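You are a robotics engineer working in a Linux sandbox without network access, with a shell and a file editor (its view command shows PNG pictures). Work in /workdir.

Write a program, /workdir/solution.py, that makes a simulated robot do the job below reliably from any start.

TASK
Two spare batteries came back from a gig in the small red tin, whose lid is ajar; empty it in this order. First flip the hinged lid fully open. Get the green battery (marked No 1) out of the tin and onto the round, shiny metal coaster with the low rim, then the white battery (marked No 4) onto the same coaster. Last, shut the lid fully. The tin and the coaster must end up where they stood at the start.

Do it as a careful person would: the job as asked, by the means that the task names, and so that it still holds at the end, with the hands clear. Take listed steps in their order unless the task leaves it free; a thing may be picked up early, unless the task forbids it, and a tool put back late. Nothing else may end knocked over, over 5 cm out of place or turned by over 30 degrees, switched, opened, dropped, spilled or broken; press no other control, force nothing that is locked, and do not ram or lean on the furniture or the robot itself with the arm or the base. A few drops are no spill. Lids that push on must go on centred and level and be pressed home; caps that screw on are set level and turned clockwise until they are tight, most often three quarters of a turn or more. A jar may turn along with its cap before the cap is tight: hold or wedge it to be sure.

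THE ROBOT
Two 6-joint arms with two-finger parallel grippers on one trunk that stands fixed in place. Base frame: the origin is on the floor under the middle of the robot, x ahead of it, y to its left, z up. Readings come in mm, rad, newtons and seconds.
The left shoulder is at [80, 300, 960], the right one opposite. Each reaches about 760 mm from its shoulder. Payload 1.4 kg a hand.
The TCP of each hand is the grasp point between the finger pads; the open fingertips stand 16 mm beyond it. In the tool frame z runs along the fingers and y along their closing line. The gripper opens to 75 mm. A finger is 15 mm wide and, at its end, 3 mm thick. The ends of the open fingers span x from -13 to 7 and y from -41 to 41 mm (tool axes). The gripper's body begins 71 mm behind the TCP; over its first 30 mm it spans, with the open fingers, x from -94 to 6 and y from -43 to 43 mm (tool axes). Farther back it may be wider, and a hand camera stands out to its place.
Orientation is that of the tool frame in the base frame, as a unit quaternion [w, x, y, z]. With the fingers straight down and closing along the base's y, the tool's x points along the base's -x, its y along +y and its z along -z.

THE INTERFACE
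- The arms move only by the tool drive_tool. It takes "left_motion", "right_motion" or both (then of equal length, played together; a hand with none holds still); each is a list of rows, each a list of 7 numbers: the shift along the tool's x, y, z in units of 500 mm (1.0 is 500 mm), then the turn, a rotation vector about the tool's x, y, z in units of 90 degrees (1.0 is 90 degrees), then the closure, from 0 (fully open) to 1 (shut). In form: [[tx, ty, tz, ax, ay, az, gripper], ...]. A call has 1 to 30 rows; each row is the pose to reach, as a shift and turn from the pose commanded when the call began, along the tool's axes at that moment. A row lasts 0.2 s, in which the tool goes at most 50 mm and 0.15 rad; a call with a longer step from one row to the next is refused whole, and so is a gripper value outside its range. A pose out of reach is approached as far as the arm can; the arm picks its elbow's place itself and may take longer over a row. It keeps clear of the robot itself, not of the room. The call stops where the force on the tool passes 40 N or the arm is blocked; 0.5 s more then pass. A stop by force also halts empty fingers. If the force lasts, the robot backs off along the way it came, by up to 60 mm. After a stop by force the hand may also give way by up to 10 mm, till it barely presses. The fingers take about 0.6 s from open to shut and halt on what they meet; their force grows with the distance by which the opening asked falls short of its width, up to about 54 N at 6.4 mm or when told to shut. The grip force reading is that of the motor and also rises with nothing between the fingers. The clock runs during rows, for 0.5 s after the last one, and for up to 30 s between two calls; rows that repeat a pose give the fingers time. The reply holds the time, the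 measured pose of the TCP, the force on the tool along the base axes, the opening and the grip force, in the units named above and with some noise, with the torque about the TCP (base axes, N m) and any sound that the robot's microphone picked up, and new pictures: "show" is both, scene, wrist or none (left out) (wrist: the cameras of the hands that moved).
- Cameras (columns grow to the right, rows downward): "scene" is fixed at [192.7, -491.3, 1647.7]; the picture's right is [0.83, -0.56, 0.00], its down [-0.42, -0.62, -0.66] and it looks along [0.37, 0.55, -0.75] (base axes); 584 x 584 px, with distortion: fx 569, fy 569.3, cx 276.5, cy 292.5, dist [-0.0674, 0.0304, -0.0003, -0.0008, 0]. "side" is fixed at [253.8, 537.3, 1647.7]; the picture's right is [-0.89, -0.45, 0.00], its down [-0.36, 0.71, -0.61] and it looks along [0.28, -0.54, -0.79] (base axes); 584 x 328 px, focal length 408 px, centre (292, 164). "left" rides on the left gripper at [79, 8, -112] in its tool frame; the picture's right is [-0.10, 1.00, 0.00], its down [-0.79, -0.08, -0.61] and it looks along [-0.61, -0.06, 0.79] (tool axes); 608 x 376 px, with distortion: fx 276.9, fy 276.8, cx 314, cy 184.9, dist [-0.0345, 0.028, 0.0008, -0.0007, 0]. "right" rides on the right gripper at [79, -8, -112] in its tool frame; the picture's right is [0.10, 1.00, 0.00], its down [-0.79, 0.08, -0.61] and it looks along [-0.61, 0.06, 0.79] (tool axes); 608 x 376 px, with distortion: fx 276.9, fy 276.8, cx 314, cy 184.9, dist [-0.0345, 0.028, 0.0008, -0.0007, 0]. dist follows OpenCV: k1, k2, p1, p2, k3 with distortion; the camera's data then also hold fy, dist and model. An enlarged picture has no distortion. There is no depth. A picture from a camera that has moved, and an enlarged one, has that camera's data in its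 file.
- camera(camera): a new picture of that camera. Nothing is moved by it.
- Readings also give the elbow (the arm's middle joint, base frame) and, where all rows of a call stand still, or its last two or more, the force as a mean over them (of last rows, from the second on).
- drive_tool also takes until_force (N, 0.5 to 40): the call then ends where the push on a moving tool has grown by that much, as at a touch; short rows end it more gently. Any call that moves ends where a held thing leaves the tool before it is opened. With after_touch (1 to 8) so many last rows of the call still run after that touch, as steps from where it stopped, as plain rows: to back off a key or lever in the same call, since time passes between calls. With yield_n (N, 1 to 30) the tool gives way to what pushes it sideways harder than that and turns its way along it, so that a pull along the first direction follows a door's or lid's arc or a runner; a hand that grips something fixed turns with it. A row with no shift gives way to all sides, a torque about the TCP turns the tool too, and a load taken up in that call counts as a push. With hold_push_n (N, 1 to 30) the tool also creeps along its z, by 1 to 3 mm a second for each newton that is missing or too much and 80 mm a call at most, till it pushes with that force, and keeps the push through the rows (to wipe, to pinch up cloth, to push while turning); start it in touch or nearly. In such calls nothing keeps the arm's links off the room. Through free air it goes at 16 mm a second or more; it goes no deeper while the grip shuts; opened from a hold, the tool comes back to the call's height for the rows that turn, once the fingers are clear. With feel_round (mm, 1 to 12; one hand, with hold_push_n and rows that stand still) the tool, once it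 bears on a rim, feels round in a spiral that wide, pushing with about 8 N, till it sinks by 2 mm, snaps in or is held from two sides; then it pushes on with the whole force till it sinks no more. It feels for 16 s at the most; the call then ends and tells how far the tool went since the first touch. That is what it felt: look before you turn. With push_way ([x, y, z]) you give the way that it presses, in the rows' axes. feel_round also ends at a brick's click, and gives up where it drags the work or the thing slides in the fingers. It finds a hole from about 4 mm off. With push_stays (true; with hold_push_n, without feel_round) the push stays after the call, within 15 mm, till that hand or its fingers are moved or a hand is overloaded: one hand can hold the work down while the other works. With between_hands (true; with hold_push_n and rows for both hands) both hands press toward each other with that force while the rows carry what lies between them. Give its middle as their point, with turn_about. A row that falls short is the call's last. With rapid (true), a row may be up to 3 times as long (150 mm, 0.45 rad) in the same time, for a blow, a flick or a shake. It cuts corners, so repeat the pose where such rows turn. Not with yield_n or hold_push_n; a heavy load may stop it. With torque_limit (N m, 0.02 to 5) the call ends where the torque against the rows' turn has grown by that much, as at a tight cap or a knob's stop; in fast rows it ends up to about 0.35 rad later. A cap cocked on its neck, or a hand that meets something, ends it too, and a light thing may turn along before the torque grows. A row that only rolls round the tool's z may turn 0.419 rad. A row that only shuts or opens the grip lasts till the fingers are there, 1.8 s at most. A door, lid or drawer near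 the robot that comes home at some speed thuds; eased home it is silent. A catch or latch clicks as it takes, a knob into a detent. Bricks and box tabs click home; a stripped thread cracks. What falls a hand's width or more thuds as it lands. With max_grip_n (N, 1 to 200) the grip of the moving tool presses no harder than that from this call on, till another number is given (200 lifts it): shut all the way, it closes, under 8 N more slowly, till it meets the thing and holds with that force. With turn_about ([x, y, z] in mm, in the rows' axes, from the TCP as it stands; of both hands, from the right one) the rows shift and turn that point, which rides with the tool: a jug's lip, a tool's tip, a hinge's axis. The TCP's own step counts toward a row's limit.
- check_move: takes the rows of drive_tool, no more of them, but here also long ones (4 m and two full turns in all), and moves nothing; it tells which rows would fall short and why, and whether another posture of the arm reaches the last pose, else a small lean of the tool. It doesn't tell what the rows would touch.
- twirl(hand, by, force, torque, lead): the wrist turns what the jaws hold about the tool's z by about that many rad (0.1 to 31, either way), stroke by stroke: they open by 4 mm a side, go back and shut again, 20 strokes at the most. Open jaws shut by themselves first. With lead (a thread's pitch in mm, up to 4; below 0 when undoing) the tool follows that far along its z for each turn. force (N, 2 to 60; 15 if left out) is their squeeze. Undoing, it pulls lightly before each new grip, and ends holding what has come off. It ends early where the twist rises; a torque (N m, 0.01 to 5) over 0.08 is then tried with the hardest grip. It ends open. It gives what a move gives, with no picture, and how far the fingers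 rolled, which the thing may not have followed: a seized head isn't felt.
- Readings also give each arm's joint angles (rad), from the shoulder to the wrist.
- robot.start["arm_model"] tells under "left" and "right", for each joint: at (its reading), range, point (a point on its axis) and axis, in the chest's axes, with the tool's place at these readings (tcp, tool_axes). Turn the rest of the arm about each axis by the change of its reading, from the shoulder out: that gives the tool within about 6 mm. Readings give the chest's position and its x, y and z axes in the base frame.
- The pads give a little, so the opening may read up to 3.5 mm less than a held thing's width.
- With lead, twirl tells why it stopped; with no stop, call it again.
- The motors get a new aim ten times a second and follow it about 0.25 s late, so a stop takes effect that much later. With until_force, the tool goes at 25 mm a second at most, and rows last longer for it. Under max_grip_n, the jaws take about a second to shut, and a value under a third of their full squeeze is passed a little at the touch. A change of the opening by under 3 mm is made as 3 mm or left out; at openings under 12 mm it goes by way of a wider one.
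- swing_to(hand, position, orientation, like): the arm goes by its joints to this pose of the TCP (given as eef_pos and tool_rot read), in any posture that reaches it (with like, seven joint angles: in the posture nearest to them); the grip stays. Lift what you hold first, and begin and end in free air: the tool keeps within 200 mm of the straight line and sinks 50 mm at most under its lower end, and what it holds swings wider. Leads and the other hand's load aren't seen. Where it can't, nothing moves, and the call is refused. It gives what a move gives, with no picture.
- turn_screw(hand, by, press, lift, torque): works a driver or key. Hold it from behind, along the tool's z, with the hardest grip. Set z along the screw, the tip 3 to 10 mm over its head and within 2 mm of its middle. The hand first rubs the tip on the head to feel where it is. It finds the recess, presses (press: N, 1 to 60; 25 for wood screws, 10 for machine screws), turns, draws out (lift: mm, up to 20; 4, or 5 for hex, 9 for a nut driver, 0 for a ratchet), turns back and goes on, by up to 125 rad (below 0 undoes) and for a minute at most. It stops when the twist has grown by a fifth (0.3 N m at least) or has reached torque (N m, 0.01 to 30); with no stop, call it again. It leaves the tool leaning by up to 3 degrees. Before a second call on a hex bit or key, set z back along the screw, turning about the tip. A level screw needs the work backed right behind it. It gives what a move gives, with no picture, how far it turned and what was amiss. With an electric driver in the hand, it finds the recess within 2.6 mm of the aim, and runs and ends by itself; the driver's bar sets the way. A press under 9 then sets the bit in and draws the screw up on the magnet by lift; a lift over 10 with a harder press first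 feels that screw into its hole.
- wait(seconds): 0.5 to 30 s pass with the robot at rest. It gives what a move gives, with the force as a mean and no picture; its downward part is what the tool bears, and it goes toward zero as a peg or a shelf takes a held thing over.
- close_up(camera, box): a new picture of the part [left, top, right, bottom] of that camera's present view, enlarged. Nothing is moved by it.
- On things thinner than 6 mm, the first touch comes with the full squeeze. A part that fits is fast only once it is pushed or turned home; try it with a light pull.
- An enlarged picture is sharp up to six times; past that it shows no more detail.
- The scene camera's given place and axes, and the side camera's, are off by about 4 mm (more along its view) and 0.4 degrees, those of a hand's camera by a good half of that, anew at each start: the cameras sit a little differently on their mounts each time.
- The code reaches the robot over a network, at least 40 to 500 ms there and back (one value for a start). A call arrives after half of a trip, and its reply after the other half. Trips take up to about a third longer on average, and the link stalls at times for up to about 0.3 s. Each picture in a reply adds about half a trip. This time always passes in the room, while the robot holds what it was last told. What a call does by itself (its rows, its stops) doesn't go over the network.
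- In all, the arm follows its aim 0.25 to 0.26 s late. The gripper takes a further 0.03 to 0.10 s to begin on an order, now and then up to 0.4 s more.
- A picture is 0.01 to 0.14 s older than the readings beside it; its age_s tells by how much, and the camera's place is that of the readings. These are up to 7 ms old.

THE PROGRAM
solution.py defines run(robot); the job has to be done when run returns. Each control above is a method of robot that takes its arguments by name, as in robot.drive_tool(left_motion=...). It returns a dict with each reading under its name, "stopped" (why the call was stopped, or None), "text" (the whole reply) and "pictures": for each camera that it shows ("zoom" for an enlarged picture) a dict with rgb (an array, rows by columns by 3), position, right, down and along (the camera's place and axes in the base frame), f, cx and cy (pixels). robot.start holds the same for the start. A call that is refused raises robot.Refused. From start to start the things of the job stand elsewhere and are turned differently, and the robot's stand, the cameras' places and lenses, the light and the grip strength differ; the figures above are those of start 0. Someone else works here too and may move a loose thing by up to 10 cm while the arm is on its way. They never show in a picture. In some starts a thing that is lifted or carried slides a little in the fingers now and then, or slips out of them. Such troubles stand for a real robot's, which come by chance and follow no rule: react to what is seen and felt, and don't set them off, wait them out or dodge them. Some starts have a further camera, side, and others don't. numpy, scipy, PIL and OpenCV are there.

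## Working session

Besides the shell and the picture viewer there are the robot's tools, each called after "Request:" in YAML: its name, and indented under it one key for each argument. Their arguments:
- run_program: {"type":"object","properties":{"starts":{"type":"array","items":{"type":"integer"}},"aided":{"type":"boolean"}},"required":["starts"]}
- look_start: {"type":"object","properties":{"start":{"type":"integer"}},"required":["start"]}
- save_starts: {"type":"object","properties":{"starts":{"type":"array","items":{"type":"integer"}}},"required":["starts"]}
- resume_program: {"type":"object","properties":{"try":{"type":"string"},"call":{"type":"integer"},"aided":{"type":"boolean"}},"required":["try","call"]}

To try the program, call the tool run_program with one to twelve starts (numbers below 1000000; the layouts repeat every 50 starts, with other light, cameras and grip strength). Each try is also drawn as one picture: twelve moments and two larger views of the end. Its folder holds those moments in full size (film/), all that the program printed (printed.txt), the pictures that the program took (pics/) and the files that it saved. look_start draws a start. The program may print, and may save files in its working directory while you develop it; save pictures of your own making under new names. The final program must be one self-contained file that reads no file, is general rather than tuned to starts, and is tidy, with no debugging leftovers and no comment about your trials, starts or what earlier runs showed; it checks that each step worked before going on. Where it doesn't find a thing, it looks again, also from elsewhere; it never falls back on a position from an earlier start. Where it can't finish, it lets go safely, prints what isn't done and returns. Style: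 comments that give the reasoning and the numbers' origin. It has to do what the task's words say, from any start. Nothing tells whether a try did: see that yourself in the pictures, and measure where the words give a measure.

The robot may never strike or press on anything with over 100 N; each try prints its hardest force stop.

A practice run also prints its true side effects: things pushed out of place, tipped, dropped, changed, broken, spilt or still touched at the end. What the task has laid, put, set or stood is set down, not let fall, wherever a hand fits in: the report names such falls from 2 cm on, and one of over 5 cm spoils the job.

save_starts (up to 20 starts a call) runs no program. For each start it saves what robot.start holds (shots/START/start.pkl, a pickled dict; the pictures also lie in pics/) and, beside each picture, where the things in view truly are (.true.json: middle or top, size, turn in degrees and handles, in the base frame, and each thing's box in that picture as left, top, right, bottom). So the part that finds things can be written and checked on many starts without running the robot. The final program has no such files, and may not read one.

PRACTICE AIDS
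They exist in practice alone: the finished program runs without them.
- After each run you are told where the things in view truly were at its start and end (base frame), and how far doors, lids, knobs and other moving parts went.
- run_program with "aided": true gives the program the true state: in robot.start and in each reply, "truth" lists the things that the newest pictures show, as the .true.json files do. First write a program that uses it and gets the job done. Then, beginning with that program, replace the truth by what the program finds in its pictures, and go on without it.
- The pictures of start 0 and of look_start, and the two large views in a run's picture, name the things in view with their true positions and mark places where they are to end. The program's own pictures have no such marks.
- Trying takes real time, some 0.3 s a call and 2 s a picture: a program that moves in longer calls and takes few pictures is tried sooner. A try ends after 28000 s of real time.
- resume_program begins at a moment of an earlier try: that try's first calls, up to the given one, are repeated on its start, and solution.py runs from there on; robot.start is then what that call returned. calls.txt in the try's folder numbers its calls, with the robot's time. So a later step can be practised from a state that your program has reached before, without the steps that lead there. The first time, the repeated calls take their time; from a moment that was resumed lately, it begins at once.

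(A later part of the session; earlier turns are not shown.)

View /workdir/m1.png

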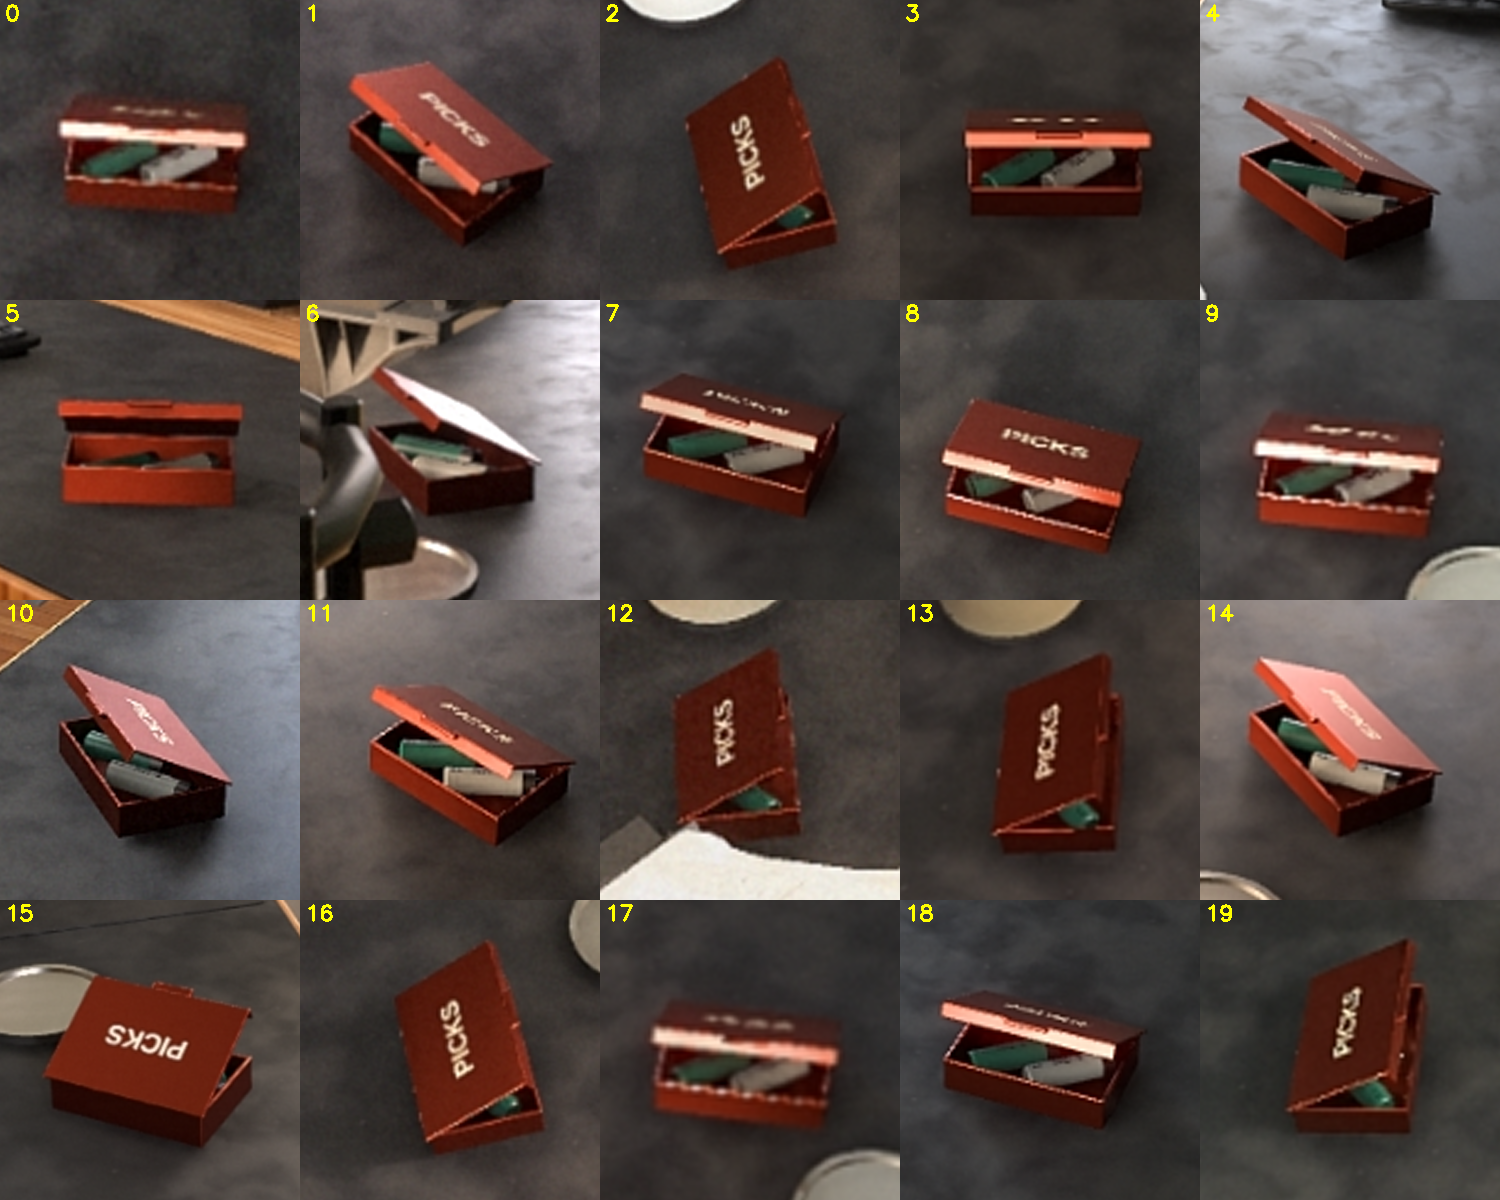

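View /workdir/m2.png

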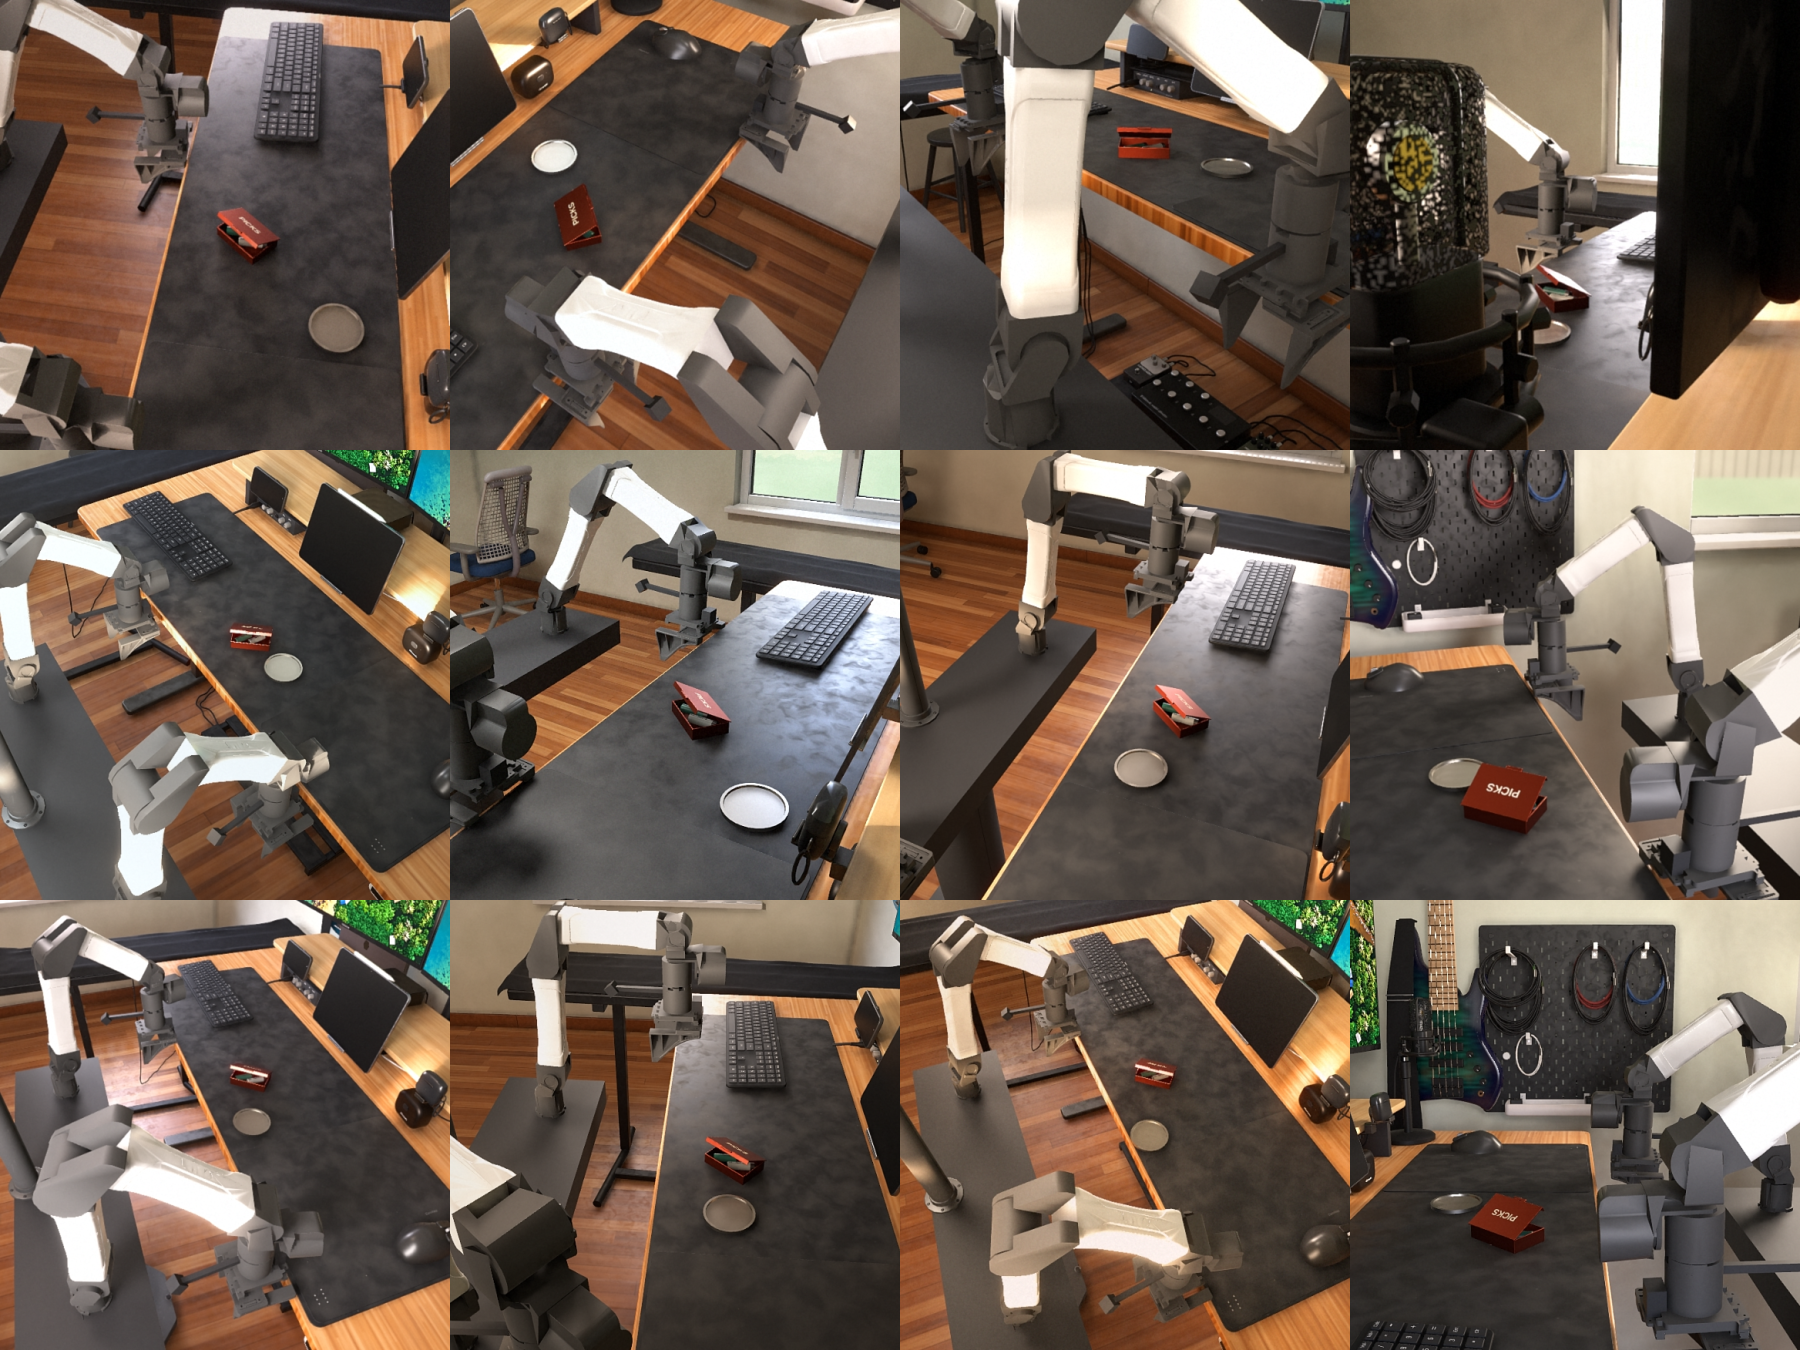

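```bash
mkdir -p /workdir/dev; cd /workdir/dev; cat > base.py <<'E'
import numpy as np, cv2, pickle, time
from scipy.spatial.transform import Rotation as Rot
def unit(v):
    v=np.asarray(v,float); return v/np.linalg.norm(v,axis=-1,keepdims=True)
def rotm(v): return Rot.from_rotvec(v).as_matrix()
def rotv(R): return Rot.from_matrix(R).as_rotvec()
def pose(R,p):
    T=np.eye(4);T[:3,:3]=R;T[:3,3]=p;return T
inv=np.linalg.inv
def readpose(r,h):
    q=r[h+'_tool_rot']; return pose(Rot.from_quat([q[1],q[2],q[3],q[0]]).as_matrix(),r[h+'_eef_pos'])
DOWN=np.diag([-1.,1,-1])
def orient(az,tilt,roll=0):
    az,tilt,roll=np.radians([az,tilt,roll])
    return rotm([0,0,az])@rotm([0,-tilt,0])@DOWN@rotm([0,0,roll])
def fk(model,q,chest):
    T=pose(np.array(model['tool_axes']).T,model['tcp'])
    for i in reversed(range(7)):
        if i==2: continue
        R=rotm(unit(model['axis'][i])*(q[i]-model['at'][i])); p=np.array(model['point'][i])
        T=pose(R,p-R@p)@T
    T[:3,3]+=chest
    return T
class Arm:
    def __init__(s,robot,h):
        s.r=robot;s.h=h;s.last=robot.start;s.cmd=readpose(robot.start,h);s.g=0.;s.log=[]
    def meas(s): return readpose(s.last,s.h)
    def go(s,T,g=None,step=30,hold=0,**kw):
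        if g is None: g=s.g
        D=inv(s.cmd)@T; w=rotv(D[:3,:3]); d=D[:3,3]
        n=int(max(1,np.ceil(np.linalg.norm(d)/step),np.ceil(np.linalg.norm(w)/0.14)))
        assert n+hold<=30,n
        rows=[list(d*k/n/500)+list(w*k/n/(np.pi/2))+[g] for k in range(1,n+1)]
        rows+=[rows[-1]]*hold
        r=s.r.drive_tool(**{s.h+'_motion':[[float(x) for x in row] for row in rows]},**kw)
        s.last=r;s.cmd=T.copy();s.g=g
        E=inv(T)@s.meas()
        print(s.h,'go',np.round(T[:3,3],1),'err',np.round(s.meas()[:3,3]-T[:3,3],1),'rot',np.round(np.degrees(T[:3,:3]@rotv(E[:3,:3])),1),'F',r[s.h+'_force'],'w',r[s.h+'_width'],'stop',r['stopped'],'t',r['t'])
        return r
E
cat > e1.py <<'E'
def run(robot):
    import os
    print(os.getcwd(),os.listdir('.'))
    L=Arm(robot,'left');R=Arm(robot,'right')
    out=[]
    def shot(name,r): out.append((name,r))
    for a in (L,R):
        T=a.cmd.copy();T[2,3]=1060;r=a.go(T)
    print(r['text'])
    L.go(pose(orient(-20,20),[520,135,1060])); shot('l1',robot.camera(camera='left'))
    L.go(pose(orient(-10,38),[580,115,1030])); shot('l2',robot.camera(camera='left'))
    r=robot.close_up(camera='left',box=[200,60,420,280]); shot('l2z',r); print(r['text']); print({k:(v if k!='rgb' else v.shape) for k,v in r['pictures']['zoom'].items()})
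    L.go(L.cmd,g=0.7,hold=3); shot('l3',robot.camera(camera='left'))
    L.go(L.cmd,g=1,hold=3); shot('l4',robot.camera(camera='left'))
    shot('l4z',robot.close_up(camera='left',box=[260,110,380,230]))
    L.go(pose(orient(-20,20),[450,200,1080]),g=0)
    R.go(pose(orient(35,35),[530,20,1030])); shot('r1',robot.camera(camera='right'))
    shot('r1z',robot.close_up(camera='right',box=[150,100,450,376]))
    R.go(pose(orient(25,50),[640,-40,1030])); shot('r2',robot.camera(camera='right'))
    shot('s1',robot.close_up(camera='scene',box=[230,180,430,380]))
    R.go(pose(orient(10,70),[640,-220,1030]))
    shot('s2',robot.camera(camera='scene'))
    T=R.cmd.copy();T[2,3]=945
    r=R.go(T,step=5,until_force=8); print(r['text'])
    shot('s3',robot.camera(camera='scene'));shot('s3s',robot.camera(camera='side'));shot('r3',robot.camera(camera='right'))
    pickle.dump(out,open('e1.pkl','wb'))
E
cat base.py e1.py > ../solution.py
```

```text
(no output)
```

Request:
run_program:
  starts: [0]
  aided: true

```text
start 0: the program ran to its end; ended at 31 s after 25 calls; force stops 0; side effects: desk mat is still touched; picture: runs/004_start0/film.png
truly, at the start (base frame, mm): pick tin lid middle [621.0, 101.0, 971.0], turned to 29.6 degrees (shut 0.0, open 115.0); rechargeable battery middle [608.0, 110.0, 942.0], turned -90.0 degrees; metal coaster middle [734.0, -16.0, 937.0], turned 169.0 degrees; rechargeable battery middle [633.0, 90.0, 942.0], turned -90.0 degrees; clear key middle [620.0, 369.0, 946.0], slid to -0.0 (shut 0.0, open 2.0); keypad full stop key middle [620.0, 388.0, 946.0], slid to -0.0 (shut 0.0, open 2.0); keypad zero key middle [620.0, 416.0, 946.0], slid to -0.0 (shut 0.0, open 2.0); keypad enter key middle [640.0, 369.0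, 947.0], slid to -0.0 (shut 0.0, open 2.0); keypad three key middle [640.0, 388.0, 947.0], slid to -0.0 (shut 0.0, open 2.0); keypad two key middle [640.0, 406.0, 947.0], slid to -0.0 (shut 0.0, open 2.0); right arrow key middle [620.0, 449.0, 946.0], slid to -0.0 (shut 0.0, open 2.0); keypad one key middle [640.0, 425.0, 947.0], slid to -0.0 (shut 0.0, open 2.0); keypad equals key middle [661.0, 369.0, 948.0], slid to -0.0 (shut 0.0, open 2.0); down arrow key middle [620.0, 468.0, 946.0], slid to -0.0 (shut 0.0, open 2.0); keypad six key middle [661.0, 388.0, 948.0], slid to -0.0 (shut 0.0, open 2.0); keypad five key middle [661.0, 406.0, 948.0], slid to -0.0 (shut 0.0, open 2.0)
truly, at the end (base frame, mm): pick tin lid middle [649.0, 113.0, 961.0], turned to 11.1 degrees (shut 0.0, open 115.0); rechargeable battery middle [645.0, 115.0, 942.0], turned -80.0 degrees; metal coaster middle [734.0, -16.0, 937.0], turned 169.0 degrees; rechargeable battery middle [669.0, 104.0, 942.0], turned -74.0 degrees; mouse pad middle [685.0, -301.0, 934.0], turned -90.0 degrees; pick tin middle [651.0, 116.0, 943.0], turned -38.0 degrees; clear key middle [620.0, 369.0, 946.0], slid to -0.0 (shut 0.0, open 2.0); mouse middle [750.0, -423.0, 958.0], turned -90.0 degrees; earbud case middle [886.0, -194.0, 1058.0], turned -90.0 degrees; desk mat middle [682.0, 113.0, 932.0], turned -90.0 degrees; keypad full stop key middle [620.0, 388.0, 946.0], slid to -0.0 (shut 0.0, open 2.0); left mouse key middle [786.0, -418.0, 967.0], slid to -0.0 (shut 0.0, open 1.0); keypad enter key middle [640.0, 369.0, 947.0], slid to -0.0 (shut 0.0, open 2.0); earbud case lid middle [888.0, -188.0, 1098.0], turned to -0.0 degrees (shut 0.0, open 95.0); speaker key middle [904.0, -138.0, 973.0], slid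 to -0.0 (shut 0.0, open 2.0); scroll wheel middle [786.0, -430.0, 965.0], turned to -0.0 degrees (shut 0.0, open 360.0)
truly, parts that move: pick tin lid turns from 0 (shut) to 115 (open) degrees: 29.6 at the start, 11.1 to 29.6 on the way, 11.1 at the end; clear key slides from 0 (shut) to 2 (open) mm: -0 at the start, -0 to -0 on the way, -0 at the end; keypad full stop key slides from 0 (shut) to 2 (open) mm: -0 at the start, -0 to -0 on the way, -0 at the end; keypad zero key slides from 0 (shut) to 2 (open) mm: -0 at the start, -0 to -0 on the way, -0 at the end; keypad enter key slides from 0 (shut) to 2 (open) mm: -0 at the start, -0 to -0 on the way, -0 at the end; keypad three key slides from 0 (shut) to 2 (open) mm: -0 at the start, -0 to -0 on the way, -0 at the end; keypad two key slides from 0 (shut) to 2 (open) mm: -0 at the start, -0 to -0 on the way, -0 at the end; right arrow key slides from 0 (shut) to 2 (open) mm: -0 at the start, -0 to -0 on the way, -0 at the end
0.0, 960.1]
chest axes: [[1.0, 0.0, 0.0], [0.0, 1.0, 0.0], [0.0, 0.0, 1.0]]
left go [ 520.  135. 1060.] err [ -3.6   1.7 -48.6] rot [-0.4 -0.2  0.2] F [-3.7, 2.7, -1.1] w 75.0 stop None t 6.0
left go [ 580.  115. 1030.] err [  0.5   1.7 -58.8] rot [ 0.5  0.7 -0.3] F [9.7, -3.0, 2.5] w 75.0 stop None t 8.0
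1.70 times; it has an f, cx and cy of its own
{'position': array([ 453.1,  146.8, 1012.8]), 'right': array([0.2551, 0.9649, 0.0635]), 'down': array([ 0.2387, -0.1265,  0.9628]), 'along': array([ 0.937 , -0.2305, -0.2626]), 'f': 470.7, 'cx': 310.5, 'cy': 214.7, 'age_s': 0.122, 'rgb': (378, 608, 3)}
left go [ 580.  115. 1030.] err [  0.7   0.6 -55.9] rot [ 0.4  0.5 -0.1] F [4.3, -1.3, 1.3] w 22.9 stop None t 11.3
left go [ 580.  115. 1030.] err [ -0.3   0.8 -56.6] rot [ 0.2  0.6 -0.2] F [4.3, -1.5, 1.3] w 0.0 stop None t 13.7
left go [ 450.  200. 1080.] err [  3.   -2.3 -53.4] rot [ 0.3 -0.3  0.3] F [-2.1, 0.5, -2.1] w 75.0 stop None t 16.9
right go [ 530.   20. 1030.] err [ -4.6   1.5 -45.3] rot [ 0.1 -0.1 -0.4] F [-9.5, -7.2, -4.1] w 75.0 stop None t 20.4
right go [ 640.  -40. 1030.] err [ -3.4   1.9 -43.7] rot [-0.1 -0.5 -0.1] F [-12.6, -5.5, -3.9] w 75.0 stop None t 23.4
right go [ 640. -220. 1030.] err [  0.   18.1 -41.7] rot [ 1.8 -1.   0.8] F [6.3, 3.9, 2.0] w 75.0 stop None t 26.6
right go [ 640. -220.  945.] err [-1.7 19.1 44.3] rot [ 2.5 -1.3  1. ] F [-1.8, -0.5, -0.2] w 75.0 stop stopped in row 4 (right hand): the force on the tool changed by as much as was asked; the commanded pose now lies on the row's line, as far along as the tool got t 29.0
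t: 29.0
left_eef_pos: [453.1, 198.4, 1026.9]
left_tool_rot: [0.172, 0.168, 0.97, -0.027]
left_force: [0.4, 0.0, -0.2]
left_torque: [-0.02, -0.02, 0.02]
left_width: 75.0
left_finger_force: 0.0
left_joint angles: [0.251, 0.391, 0.0, 1.164, 1.236, 1.545, -0.087]
left_elbow: [176.8, 269.8, 1203.8]
right_eef_pos: [638.3, -200.9, 989.3]
right_tool_rot: [0.582, -0.067, 0.808, 0.072]
right_force: [-1.8, -0.5, -0.2]
right_torque: [-0.01, 0.17, 0.06]
right_width: 75.0
right_finger_force: 0.0
right_joint angles: [0.154, 0.459, 0.0, 1.717, -0.286, 1.522, 0.024]
right_elbow: [195.0, -279.0, 1196.9]
right joints allow a turn about the tool's z of: [1.92, -2.094]
chest position: [0.1, -0.0, 960.1]
chest axes: [[1.0, 0.0, 0.0], [0.0, 1.0, 0.0], [0.0, 0.0, 1.0]]
stopped in row 4 (right hand): the force on the tool changed by as much as was asked; the commanded pose now lies on the row's line, as far along as the tool got
```

```bash
cd /workdir/runs/004_start0; ls . pics film; head -30 printed.txt | cut -c1-300; cat calls.txt | cut -c1-200 | head -8
```

```text
.:
calls.txt
e1.pkl
film
film.png
pics
printed.txt
solution.py

film:
00_0s.png
01_6s.png
02_6s.png
03_11s.png
04_17s.png
05_17s.png
06_23s.png
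07_23s.png
08_27s.png
09_29s.png
10_29s.png
11_31s.png

pics:
000_left.json
000_left.png
000_right.json
000_right.png
000_scene.json
000_scene.png
000_side.json
000_side.png
005_left.json
005_left.png
007_left.json
007_left.png
008_zoom.json
008_zoom.png
011_left.json
011_left.png
013_left.json
013_left.png
014_zoom.json
014_zoom.png
018_right.json
018_right.png
019_zoom.json
019_zoom.png
022_right.json
022_right.png
023_zoom.json
023_zoom.png
025_scene.json
025_scene.png
027_scene.json
027_scene.png
028_side.json
028_side.png
029_right.json
029_right.png
/workdir/runs/004_start0 ['.link', 'solution.py', 'printed.txt', 'pics']
left go [ 396.7  302.9 1060. ] err [ -1.9   0.8 -51.1] rot [0.1 0.1 0.1] F [-3.2, -0.3, -1.6] w 75.0 stop None t 1.7
right go [ 397.  -298.3 1060. ] err [ -0.2  -1.  -49.7] rot [ 0.  -0.2 -0.1] F [2.5, 1.2, 1.4] w 75.0 stop None t 3.6
t: 3.6
left_eef_pos: [394.6, 303.8, 1009.1]
left_tool_rot: [-0.001, -0.002, 1.0, 0.004]
left_force: [-3.0, -0.4, -2.1]
left_torque: [0.0, 0.0, 0.04]
left_width: 75.0
left_finger_force: 0.1
left_joint angles: [-0.009, 0.438, 0.0, 1.173, 1.534, 1.578, -0.005]
left_elbow: [191.9, 301.1, 1199.1]
right_eef_pos: [396.8, -299.3, 1010.3]
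right_tool_rot: [0.003, -0.003, 1.0, 0.004]
right_force: [2.5, 1.2, 1.4]
right_torque: [0.01, 0.05, -0.04]
right_width: 75.0
right_finger_force: 0.0
right_joint angles: [-0.002, 0.44, 0.0, 1.164, 1.531, 1.562, -0.007]
right_elbow: [192.0, -300.1, 1199.0]
right hand out of reach, approached as far as the arm can: row 5 (row 5: joint 4 at its end (1 is at the shoulder); short by 22.0 mm and 0.0 rad)
right joints allow a turn about the tool's z of: [2.094, -2.094]
chest position: [0.1, -0.0, 960.1]
chest axes: [[1.0, 0.0, 0.0], [0.0, 1.0, 0.0], [0.0, 0.0, 1.0]]
left go [ 520.  135. 1060.] err [ -3.6   1.7 -48.6] rot [-0.4 -0.2  0.2] F [-3.7, 2.7, -1.1] w 75.0 stop None t 6.0
left go [ 580.  115. 1030.] err [  0.5   1.7 -58.8] rot [ 0.5  0.7 -0.3] F [9.7, -3.0, 2.5] w 75.0 stop None t 8.0
1.70 times; it has an f, cx and cy of its own
{'position': array([ 453.1,  146.8, 1012.8]), 'right': array([0.2551, 0.9649, 0.0635]), 'down': array([ 0.2387, -0.1265,  0.9628]), 'along': array([ 0.937 , -0.2305, -0.2626]), 'f': 470.7, 'cx': 310.5, 'cy': 214.7, 'age_s': 0.122, 'rgb': (378, 608, 3)}
left go [ 580.  115. 1030.] err [  0.7   0.6 -55.9] rot [ 0.4  0.5 -0.1] F [4.3, -1.3, 1.3] w 22.9 stop None t 11.3
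left go [ 580.  115. 1030.] err [ -0.3   0.8 -56.6] rot [ 0.2  0.6 -0.2] F [4.3, -1.5, 1.3] w 0.0 stop None t 13.7
1 1.7 s drive_tool
2 3.6 s drive_tool
3 6.0 s drive_tool
4 6.3 s camera
5 8.0 s drive_tool
6 8.4 s camera
7 8.9 s close_up
8 11.3 s drive_tool
```

View /workdir/runs/004_start0/film.png

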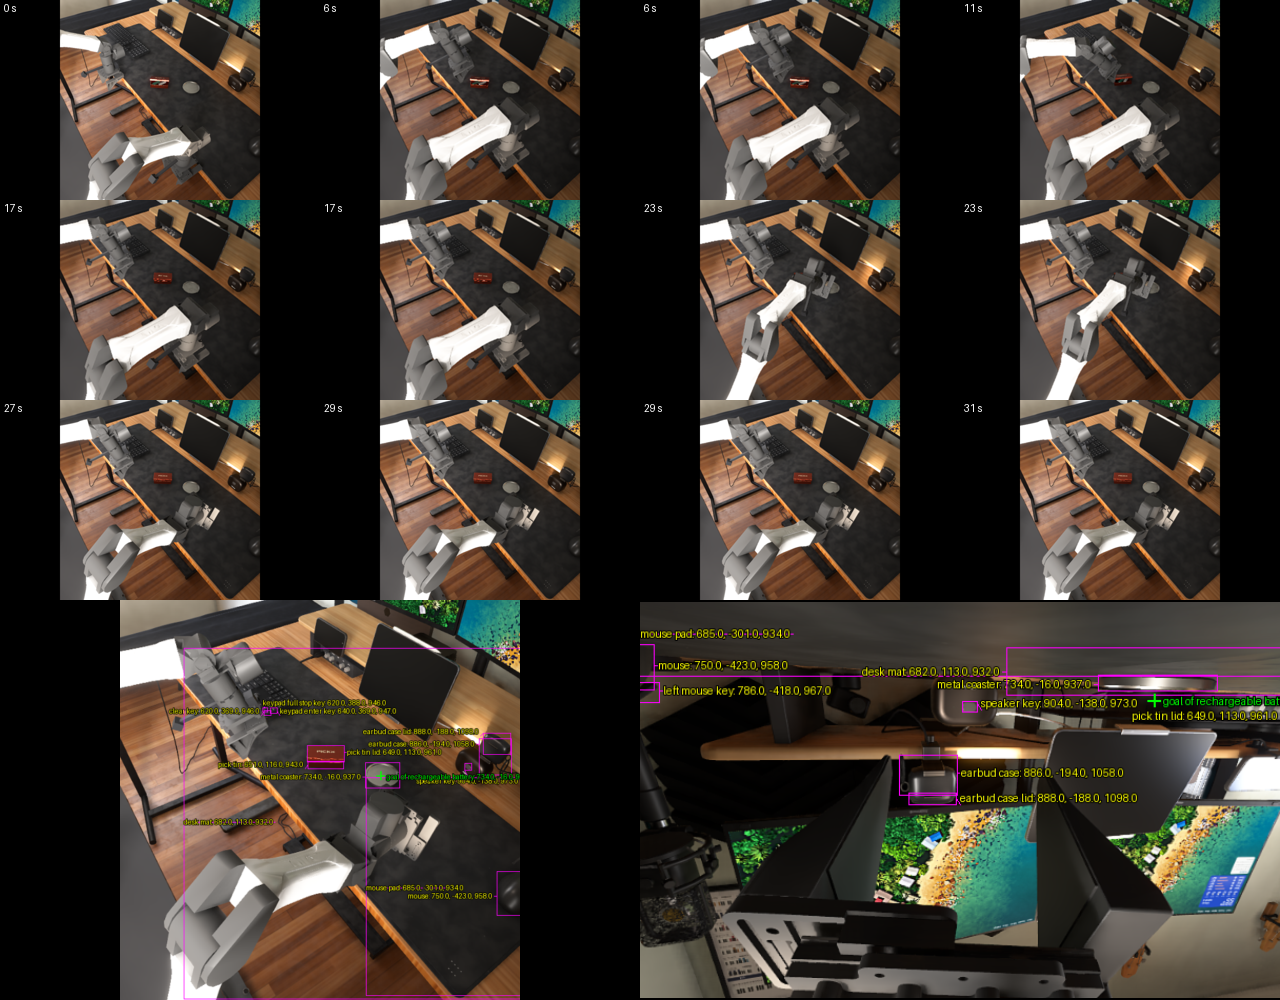

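```bash
cd /workdir/runs/004_start0; cat > /workdir/dev/tile.py <<'E'
import sys,numpy as np,cv2
from PIL import Image
out=sys.argv[1];n=int(sys.argv[2]);fs=sys.argv[3:]
ims=[np.array(Image.open(f).convert('RGB')) for f in fs]
H=max(i.shape[0] for i in ims);W=max(i.shape[1] for i in ims)
rows=(len(ims)+n-1)//n
M=np.zeros((rows*H,n*W,3),np.uint8)
for k,i in enumerate(ims):
    i=i.copy();cv2.putText(i,fs[k].split('/')[-1][:-4],(5,18),0,0.55,(255,255,0),2)
    M[k//n*H:k//n*H+i.shape[0],k%n*W:k%n*W+i.shape[1]]=i
Image.fromarray(M).save(out)
E
cd pics; python3 /workdir/dev/tile.py /workdir/m.png 3 005_left.png 007_left.png 008_zoom.png 011_left.png 013_left.png 014_zoom.png 018_right.png 019_zoom.png 022_right.png
```

```text
(no output)
```

View /workdir/m.png

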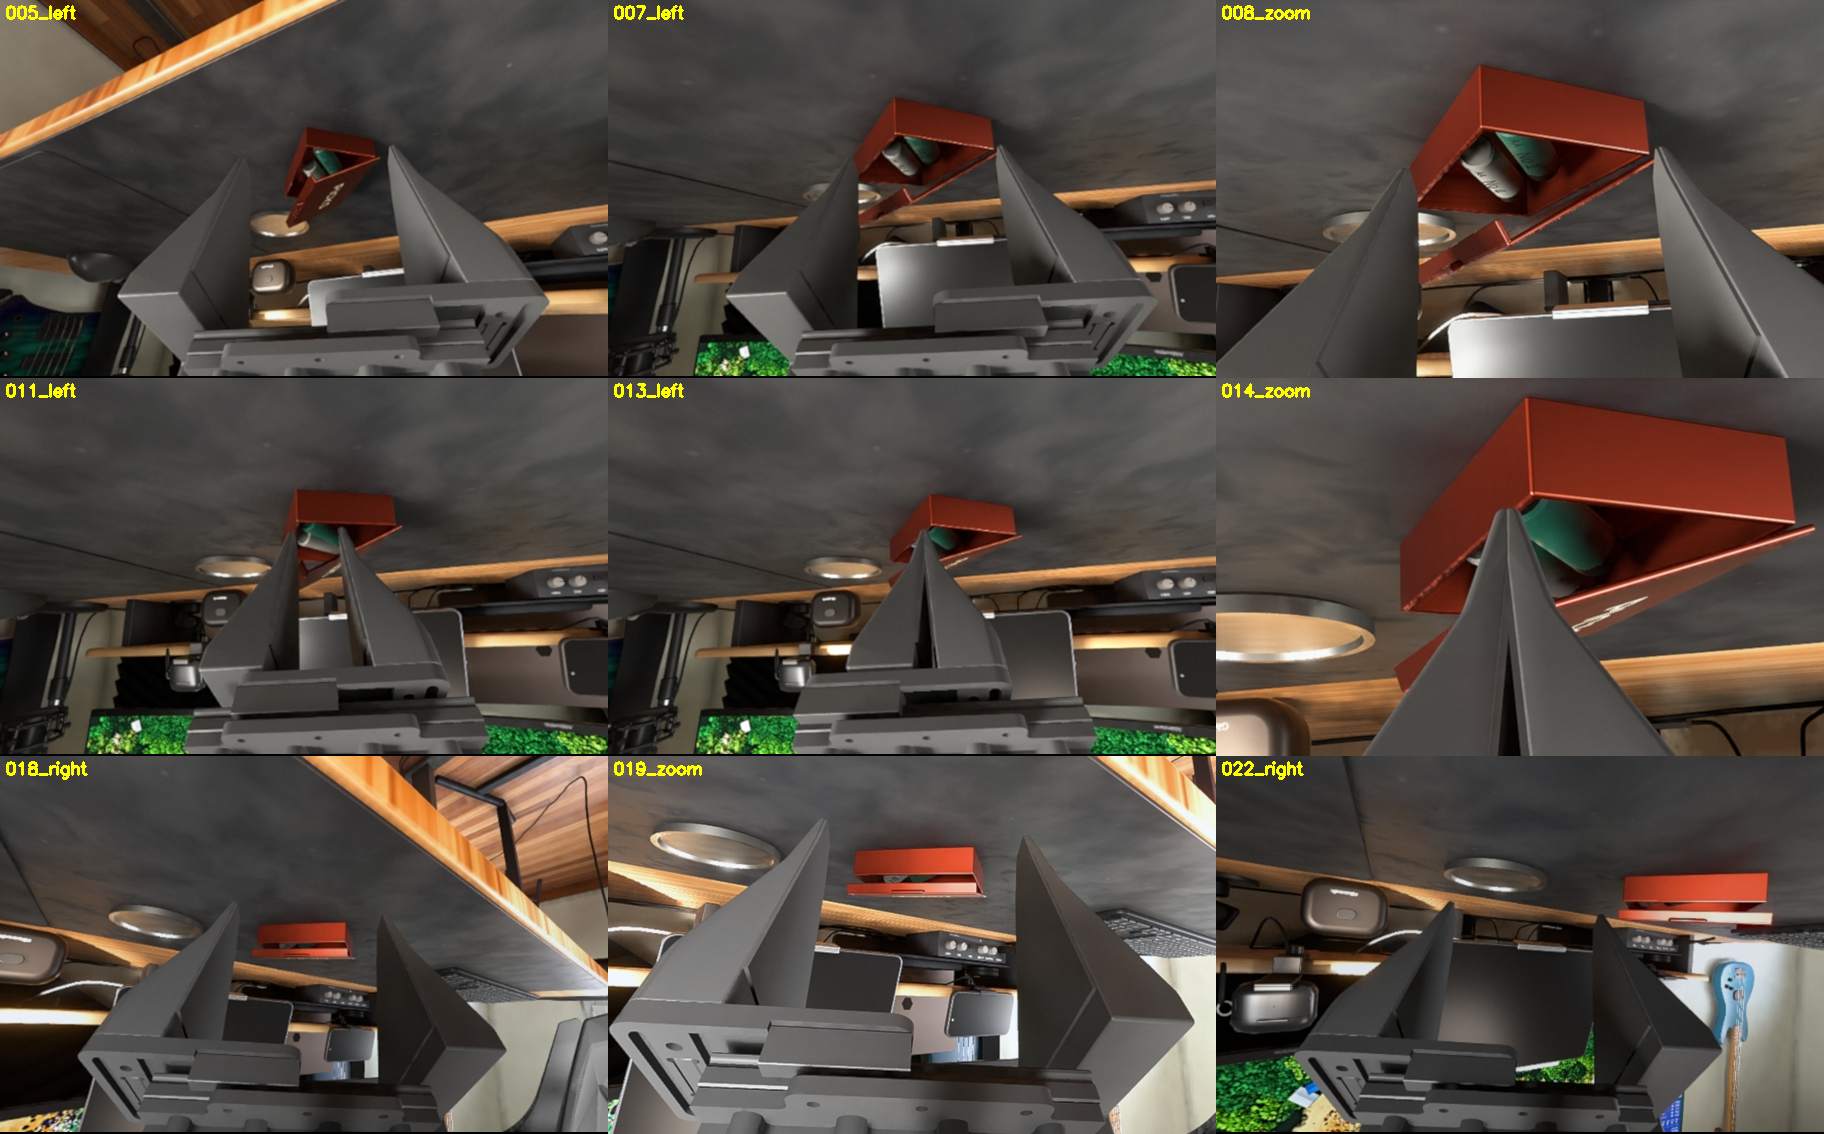

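```bash
cd /workdir/dev; cat >> base.py <<'E'
def ik(h,T):
    T=np.asarray(T);R=T[...,:3,:3];p=T[...,:3,3]
    W=p+R@np.array([-44.,0,-166.2])-np.array([60,300 if h=='left' else -300,960.])
    az=np.arctan2(W[...,1],W[...,0]);c,s=np.cos(az),np.sin(az);o=np.zeros_like(c)
    rad=np.stack([c,s,o],-1);lat=np.stack([-s,c,o],-1);up=np.array([0,0,1.])
    z=R[...,2];x=R[...,0]
    side=np.arcsin(np.clip((z*lat).sum(-1),-1,1));ph=np.arctan2((z*rad).sum(-1),z[...,2])%(2*np.pi)
    r=np.hypot(W[...,0],W[...,1])-20-74.1*np.sin(ph);hh=W[...,2]-74.1*np.cos(ph)
    d=np.hypot(r,hh);line=np.arctan2(r,hh);a,b=264.,252.2
    q2=line-np.arccos(np.clip((a*a+d*d-b*b)/(2*a*d),-1,1))
    q3=line+np.arccos(np.clip((b*b+d*d-a*a)/(2*b*d),-1,1))-q2+0.24
    q4=ph-q2-q3
    x0=np.cos(ph)[...,None]*rad-np.sin(ph)[...,None]*up
    q6=np.arctan2((x*np.cross(z,x0)).sum(-1),(x*x0).sum(-1))
    return np.stack([az,q2,q3,q4,side,q6],-1),a+b-d
def ok(h,T):
    q,sl=ik(h,T)
    return (sl>1)&(np.abs(q[...,3])<1.5)&(np.abs(q[...,4])<1.5)&(np.abs(q[...,5])<2.02)&(q[...,2]<3)
E
python3 - <<'E'
exec(open('base.py').read())
o=pickle.load(open('../runs/004_start0/e1.pkl','rb'))
for n,r in o[::3]:
    for h in('left','right'):
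        print(n,h,np.round(ik(h,readpose(r,h))[0],3),r[h+'_joint angles'])
print(o[0][1].keys())
print([t for t in o[0][1]['truth']][:2])
st=pickle.load(open('../shots/21/start.pkl','rb'));c=st['pictures']['scene']['position']
for p in ([480,-130,1080],[520,-100,1100]):
  v=unit(c-np.array(p))
  for name,ax,sg in(('y',1,1),('-y',1,-1),('x',0,1),('-x',0,-1)):
    good=[]
    for a in range(0,360,15):
        e=unit(np.cross(v,[0,0,1]));z=rotm(v*np.radians(a))@e
        R=np.stack([np.cross(sg*v,z),sg*v,z],1) if ax==1 else np.stack([sg*v,np.cross(z,sg*v),z],1)
        if ok('right',pose(R,p)):good.append((a,np.round(z,2).tolist()))
    print(p,name,good)
E
```

```text
Traceback (most recent call last):
  File "<stdin>", line 5, in <module>
  File "<string>", line 11, in readpose
KeyError: 'left_tool_rot'
```

```bash
cd /workdir/dev; python3 - <<'E'
exec(open('base.py').read())
o=pickle.load(open('../runs/004_start0/e1.pkl','rb'))
print(o[0][1].keys(),o[0][1]['text'])
print(o[2][1].keys(),o[2][1]['text'])
print([t for t in o[0][1]['truth']][:2])
st=pickle.load(open('../shots/21/start.pkl','rb'));c=st['pictures']['scene']['position']
for h in('left','right'):
    print(h,np.round(ik(h,readpose(st,h))[0],3),st[h+'_joint angles'])
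print(np.round(ik('right',pose(Rot.from_quat([-0.067, 0.808, 0.072,0.582]).as_matrix(),[638.3, -200.9, 989.3]))[0],3),[0.154, 0.459, 0.0, 1.717, -0.286, 1.522, 0.024])
for p in ([480,-130,1080],):
  v=unit(c-np.array(p))
  for name,ax,sg in(('y',1,1),('-y',1,-1),('x',0,1),('-x',0,-1)):
    good=[]
    for a in range(0,360,30):
        e=unit(np.cross(v,[0,0,1]));z=rotm(v*np.radians(a))@e
        R=np.stack([np.cross(sg*v,z),sg*v,z],1) if ax==1 else np.stack([sg*v,np.cross(z,sg*v),z],1)
        if ok('right',pose(R,p)):good.append((a,np.round(z,2).tolist()))
    print(p,name,good)
E
```

```text
dict_keys(['stopped', 'text', 'taken', 'truth', 'pictures']) taken
dict_keys(['stopped', 'text', '1.70 times; it has an f, cx and cy of its own', 'truth', 'pictures']) 1.70 times; it has an f, cx and cy of its own
[{'name': 'pick tin lid', 'centre': [621.0, 101.0, 971.0], 'handles': [[603.0, 80.0, 987.0]], 'moves': 'turns', 'axis': [-0.77, 0.64, 0.0], 'pivot': [641.0, 125.0, 954.0], 'now': 29.6, 'shut_open': [0.0, 115.0]}, {'name': 'rechargeable battery', 'centre': [608.0, 110.0, 942.0], 'size': [14.0, 50.0, 14.0], 'yaw': -90.0, 'tilt': 0, 'foot_top_z': [935.0, 949.0]}]
left [-0.002  0.456  1.618  1.046  0.004  0.004] [0.002, 0.456, 0.0, 1.618, 1.045, 1.574, -0.003]
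right [-0.004  0.465  1.629  1.048  0.008 -0.006] [-0.003, 0.464, 0.0, 1.63, 1.047, 1.564, -0.007]
[ 0.154  0.459  1.718 -0.288  0.049  0.024] [0.154, 0.459, 0.0, 1.717, -0.286, 1.522, 0.024]
[480, -130, 1080] y []
[480, -130, 1080] -y [(150, [0.86, -0.21, -0.47]), (180, [1.0, -0.05, -0.0])]
[480, -130, 1080] x [(150, [0.86, -0.21, -0.47]), (180, [1.0, -0.05, -0.0])]
[480, -130, 1080] -x [(120, [0.49, -0.31, -0.82]), (150, [0.86, -0.21, -0.47]), (180, [1.0, -0.05, -0.0])]
```

```bash
cd /workdir/dev; python3 - <<'E'
s=open('base.py').read()
s=s.replace("        rows+=[rows[-1]]*hold\n","        rows+=[rows[-1]]*hold\n        assert all(ok(s.h,s.cmd@pose(rotm(w*k/n),d*k/n)) for k in range(1,n+1)),('reach',T[:3,3],ik(s.h,T))\n")
open('base.py','w').write(s)
E
cat > e2.py <<'E'
def proj(p,X):
    d=np.asarray(X)-p['position'];z=d@p['along']
    return np.stack([p['cx']+p['f']*(d@p['right'])/z,p['cy']+p['f']*(d@p['down'])/z],-1)
def zoom(robot,cam,X,rad,pic=None):
    p=pic or robot.camera(camera=cam)['pictures'][cam]
    u,v=proj(p,X);r=p['f']*rad/((np.array(X)-p['position'])@p['along']);H,W=p['rgb'].shape[:2]
    rx=r*W/H
    return robot.close_up(camera=cam,box=[int(max(0,u-rx)),int(max(0,v-r)),int(min(W,u+rx)),int(min(H,v+r))])
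def run(robot):
    L=Arm(robot,'left');R=Arm(robot,'right')
    out=[]
    sc=robot.start['pictures']['scene']
    def shot(name,a,r): out.append((name,a.last,r))
    for a in (L,R):
        T=a.cmd.copy();T[2,3]=1000;a.go(T)
        a.go(pose(orient(0,25),[430,T[1,3],1060]))
    p=np.array([480,-130,1080.]);v=unit(sc['position']-p);z=rotm(v*np.radians(150))@unit(np.cross(v,[0,0,1]))
    R.go(pose(np.stack([np.cross(-v,z),-v,z],1),p),g=0.7)
    shot('side',R,zoom(robot,'scene',p-z*80,150,sc)); shot('side2',R,zoom(robot,'scene',p-z*20,55,sc))
    R.go(pose(np.stack([v,np.cross(z,v),z],1),p),g=0.7)
    shot('front',R,zoom(robot,'scene',p-z*80,150,sc)); shot('front2',R,zoom(robot,'scene',p-z*20,55,sc))
    tin=np.array([620,0,955.])
    for a,poses in((R,[(30,20,0,[500,-60,1060]),(28,35,0,[570,-30,1030]),(40,30,-60,[560,-60,1040]),(10,40,60,[600,-30,1040]),(0,45,0,[590,-10,1030])]),(L,[(-30,20,0,[500,60,1060]),(-28,35,0,[570,30,1030]),(-40,30,60,[560,60,1040]),(-10,40,-60,[600,30,1040]),(0,45,0,[590,10,1030])])):
        for k,(az,ti,ro,P) in enumerate(poses):
            T=pose(orient(az,ti,ro),P)
            if not ok(a.h,T): print('skip',a.h,k);continue
            a.go(T,g=0)
            r=robot.camera(camera=a.h);shot(f'{a.h}{k}',a,r)
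            shot(f'{a.h}{k}z',a,zoom(robot,a.h,tin,55,r['pictures'][a.h]))
        a.go(pose(orient(0,25),[430,300 if a is L else -300,1060]))
    pickle.dump(out,open('e.pkl','wb'))
E
cat base.py e2.py > ../solution.py
```

```text
(no output)
```

Request:
run_program:
  starts: [21]
  aided: true

```text
start 21: the program ran to its end; ended at 20 s after 12 calls; force stops 0; side effects: none; picture: runs/005_start21/film.png
truly, at the start (base frame, mm): pick tin lid middle [621.0, 1.0, 971.0], turned to 29.6 degrees (shut 0.0, open 115.0); rechargeable battery middle [608.0, 10.0, 942.0], turned -90.0 degrees; metal coaster middle [780.0, -126.0, 937.0], turned -148.0 degrees; rechargeable battery middle [633.0, -11.0, 942.0], turned -90.0 degrees; keypad full stop key middle [620.0, 288.0, 946.0], slid to -0.0 (shut 0.0, open 2.0); keypad zero key middle [620.0, 316.0, 946.0], slid to -0.0 (shut 0.0, open 2.0); clear key middle [620.0, 269.0, 946.0], slid to -0.0 (shut 0.0, open 2.0); right arrow key middle [620.0, 349.0, 946.0], slid to -0.0 (shut 0.0, open 2.0); down arrow key middle [620.0, 368.0, 946.0], slid to -0.0 (shut 0.0, open 2.0); left arrow key middle [620.0, 386.0, 946.0], slid to -0.0 (shut 0.0, open 2.0); keypad two key middle [640.0, 306.0, 947.0], slid to -0.0 (shut 0.0, open 2.0); keypad three key middle [640.0, 288.0, 947.0], slid to -0.0 (shut 0.0, open 2.0); keypad one key middle [640.0, 325.0, 947.0], slid to -0.0 (shut 0.0, open 2.0); keypad enter key middle [640.0, 269.0, 947.0], slid to -0.0 (shut 0.0, open 2.0); right control key middle [620.0, 416.0, 946.0], slid to -0.0 (shut 0.0, open 2.0); up arrow key middle [640.0, 368.0, 947.0], slid to -0.0 (shut 0.0, open 2.0)
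truly, at the end (base frame, mm): pick tin lid middle [621.0, 1.0, 971.0], turned to 29.6 degrees (shut 0.0, open 115.0); rechargeable battery middle [608.0, 10.0, 942.0], turned -90.0 degrees; metal coaster middle [780.0, -126.0, 937.0], turned -148.0 degrees; rechargeable battery middle [633.0, -11.0, 942.0], turned -90.0 degrees; keypad full stop key middle [620.0, 288.0, 946.0], slid to -0.0 (shut 0.0, open 2.0); keypad zero key middle [620.0, 316.0, 946.0], slid to -0.0 (shut 0.0, open 2.0); clear key middle [620.0, 269.0, 946.0], slid to -0.0 (shut 0.0, open 2.0); right arrow key middle [620.0, 349.0, 946.0], slid to -0.0 (shut 0.0, open 2.0); down arrow key middle [620.0, 368.0, 946.0], slid to -0.0 (shut 0.0, open 2.0); left arrow key middle [620.0, 386.0, 946.0], slid to -0.0 (shut 0.0, open 2.0); keypad two key middle [640.0, 306.0, 947.0], slid to -0.0 (shut 0.0, open 2.0); keypad three key middle [640.0, 288.0, 947.0], slid to -0.0 (shut 0.0, open 2.0); keypad one key middle [640.0, 325.0, 947.0], slid to -0.0 (shut 0.0, open 2.0); keypad enter key middle [640.0, 269.0, 947.0], slid to -0.0 (shut 0.0, open 2.0); up arrow key middle [640.0, 368.0, 947.0], slid to -0.0 (shut 0.0, open 2.0); right control key middle [620.0, 416.0, 946.0], slid to -0.0 (shut 0.0, open 2.0)
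truly, parts that move: pick tin lid turns from 0 (shut) to 115 (open) degrees: 29.6 at the start, 29.6 to 29.6 on the way, 29.6 at the end; keypad full stop key slides from 0 (shut) to 2 (open) mm: -0 at the start, -0 to -0 on the way, -0 at the end; keypad zero key slides from 0 (shut) to 2 (open) mm: -0 at the start, -0 to -0 on the way, -0 at the end; clear key slides from 0 (shut) to 2 (open) mm: -0 at the start, -0 to -0 on the way, -0 at the end; right arrow key slides from 0 (shut) to 2 (open) mm: -0 at the start, -0 to -0 on the way, -0 at the end; down arrow key slides from 0 (shut) to 2 (open) mm: -0 at the start, -0 to -0 on the way, -0 at the end; left arrow key slides from 0 (shut) to 2 (open) mm: -0 at the start, -0 to -0 on the way, -0 at the end; keypad two key slides from 0 (shut) to 2 (open) mm: -0 at the start, -0 to -0 on the way, -0 at the end
left go [ 401.  300. 1000.] err [ 1.7  0.7 -1.9] rot [-0.  -0.1 -0. ] F [-4.3, 0.0, -2.9] w 75.1 stop None t 1.6
left go [ 430.  300. 1060.] err [ 1.5  0.5 -3.1] rot [-0.1  0.9  0.1] F [7.3, -0.7, 6.0] w 75.1 stop None t 3.2
right go [ 396.6 -300.1 1000. ] err [-0.2 -0.6 -0.7] rot [-0.   0.2  0. ] F [-0.7, 0.2, -0.9] w 75.1 stop None t 5.0
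right go [ 430.  -300.1 1060. ] err [ 0.1  0.1 -1.3] rot [0.1 0.5 0. ] F [6.8, -0.2, 4.4] w 75.1 stop None t 6.8
right go [ 480. -130. 1080.] err [-1.8  0.1  4.6] rot [ 0.5 -0.2 -0. ] F [2.3, 2.9, 2.9] w 23.0 stop None t 9.1
right go [ 480. -130. 1080.] err [ 2.3  1.4 -2.5] rot [ 0.1  0.7 -0. ] F [3.0, 4.0, 1.6] w 23.0 stop None t 14.0
skip right 0
skip right 1
skip right 2
skip right 3
skip right 4
right go [ 430. -300. 1060.] err [ 0.2 -0.9 -2.5] rot [-0.6  0.3  0.2] F [0.4, 0.2, -0.1] w 23.0 stop None t 19.1
skip left 0
skip left 1
skip left 2
skip left 3
skip left 4
left go [ 430.  300. 1060.] err [ 1.2  0.2 -3.3] rot [-0.1  0.9  0.1] F [3.9, -0.1, 2.1] w 75.1 stop None t 20.3
```

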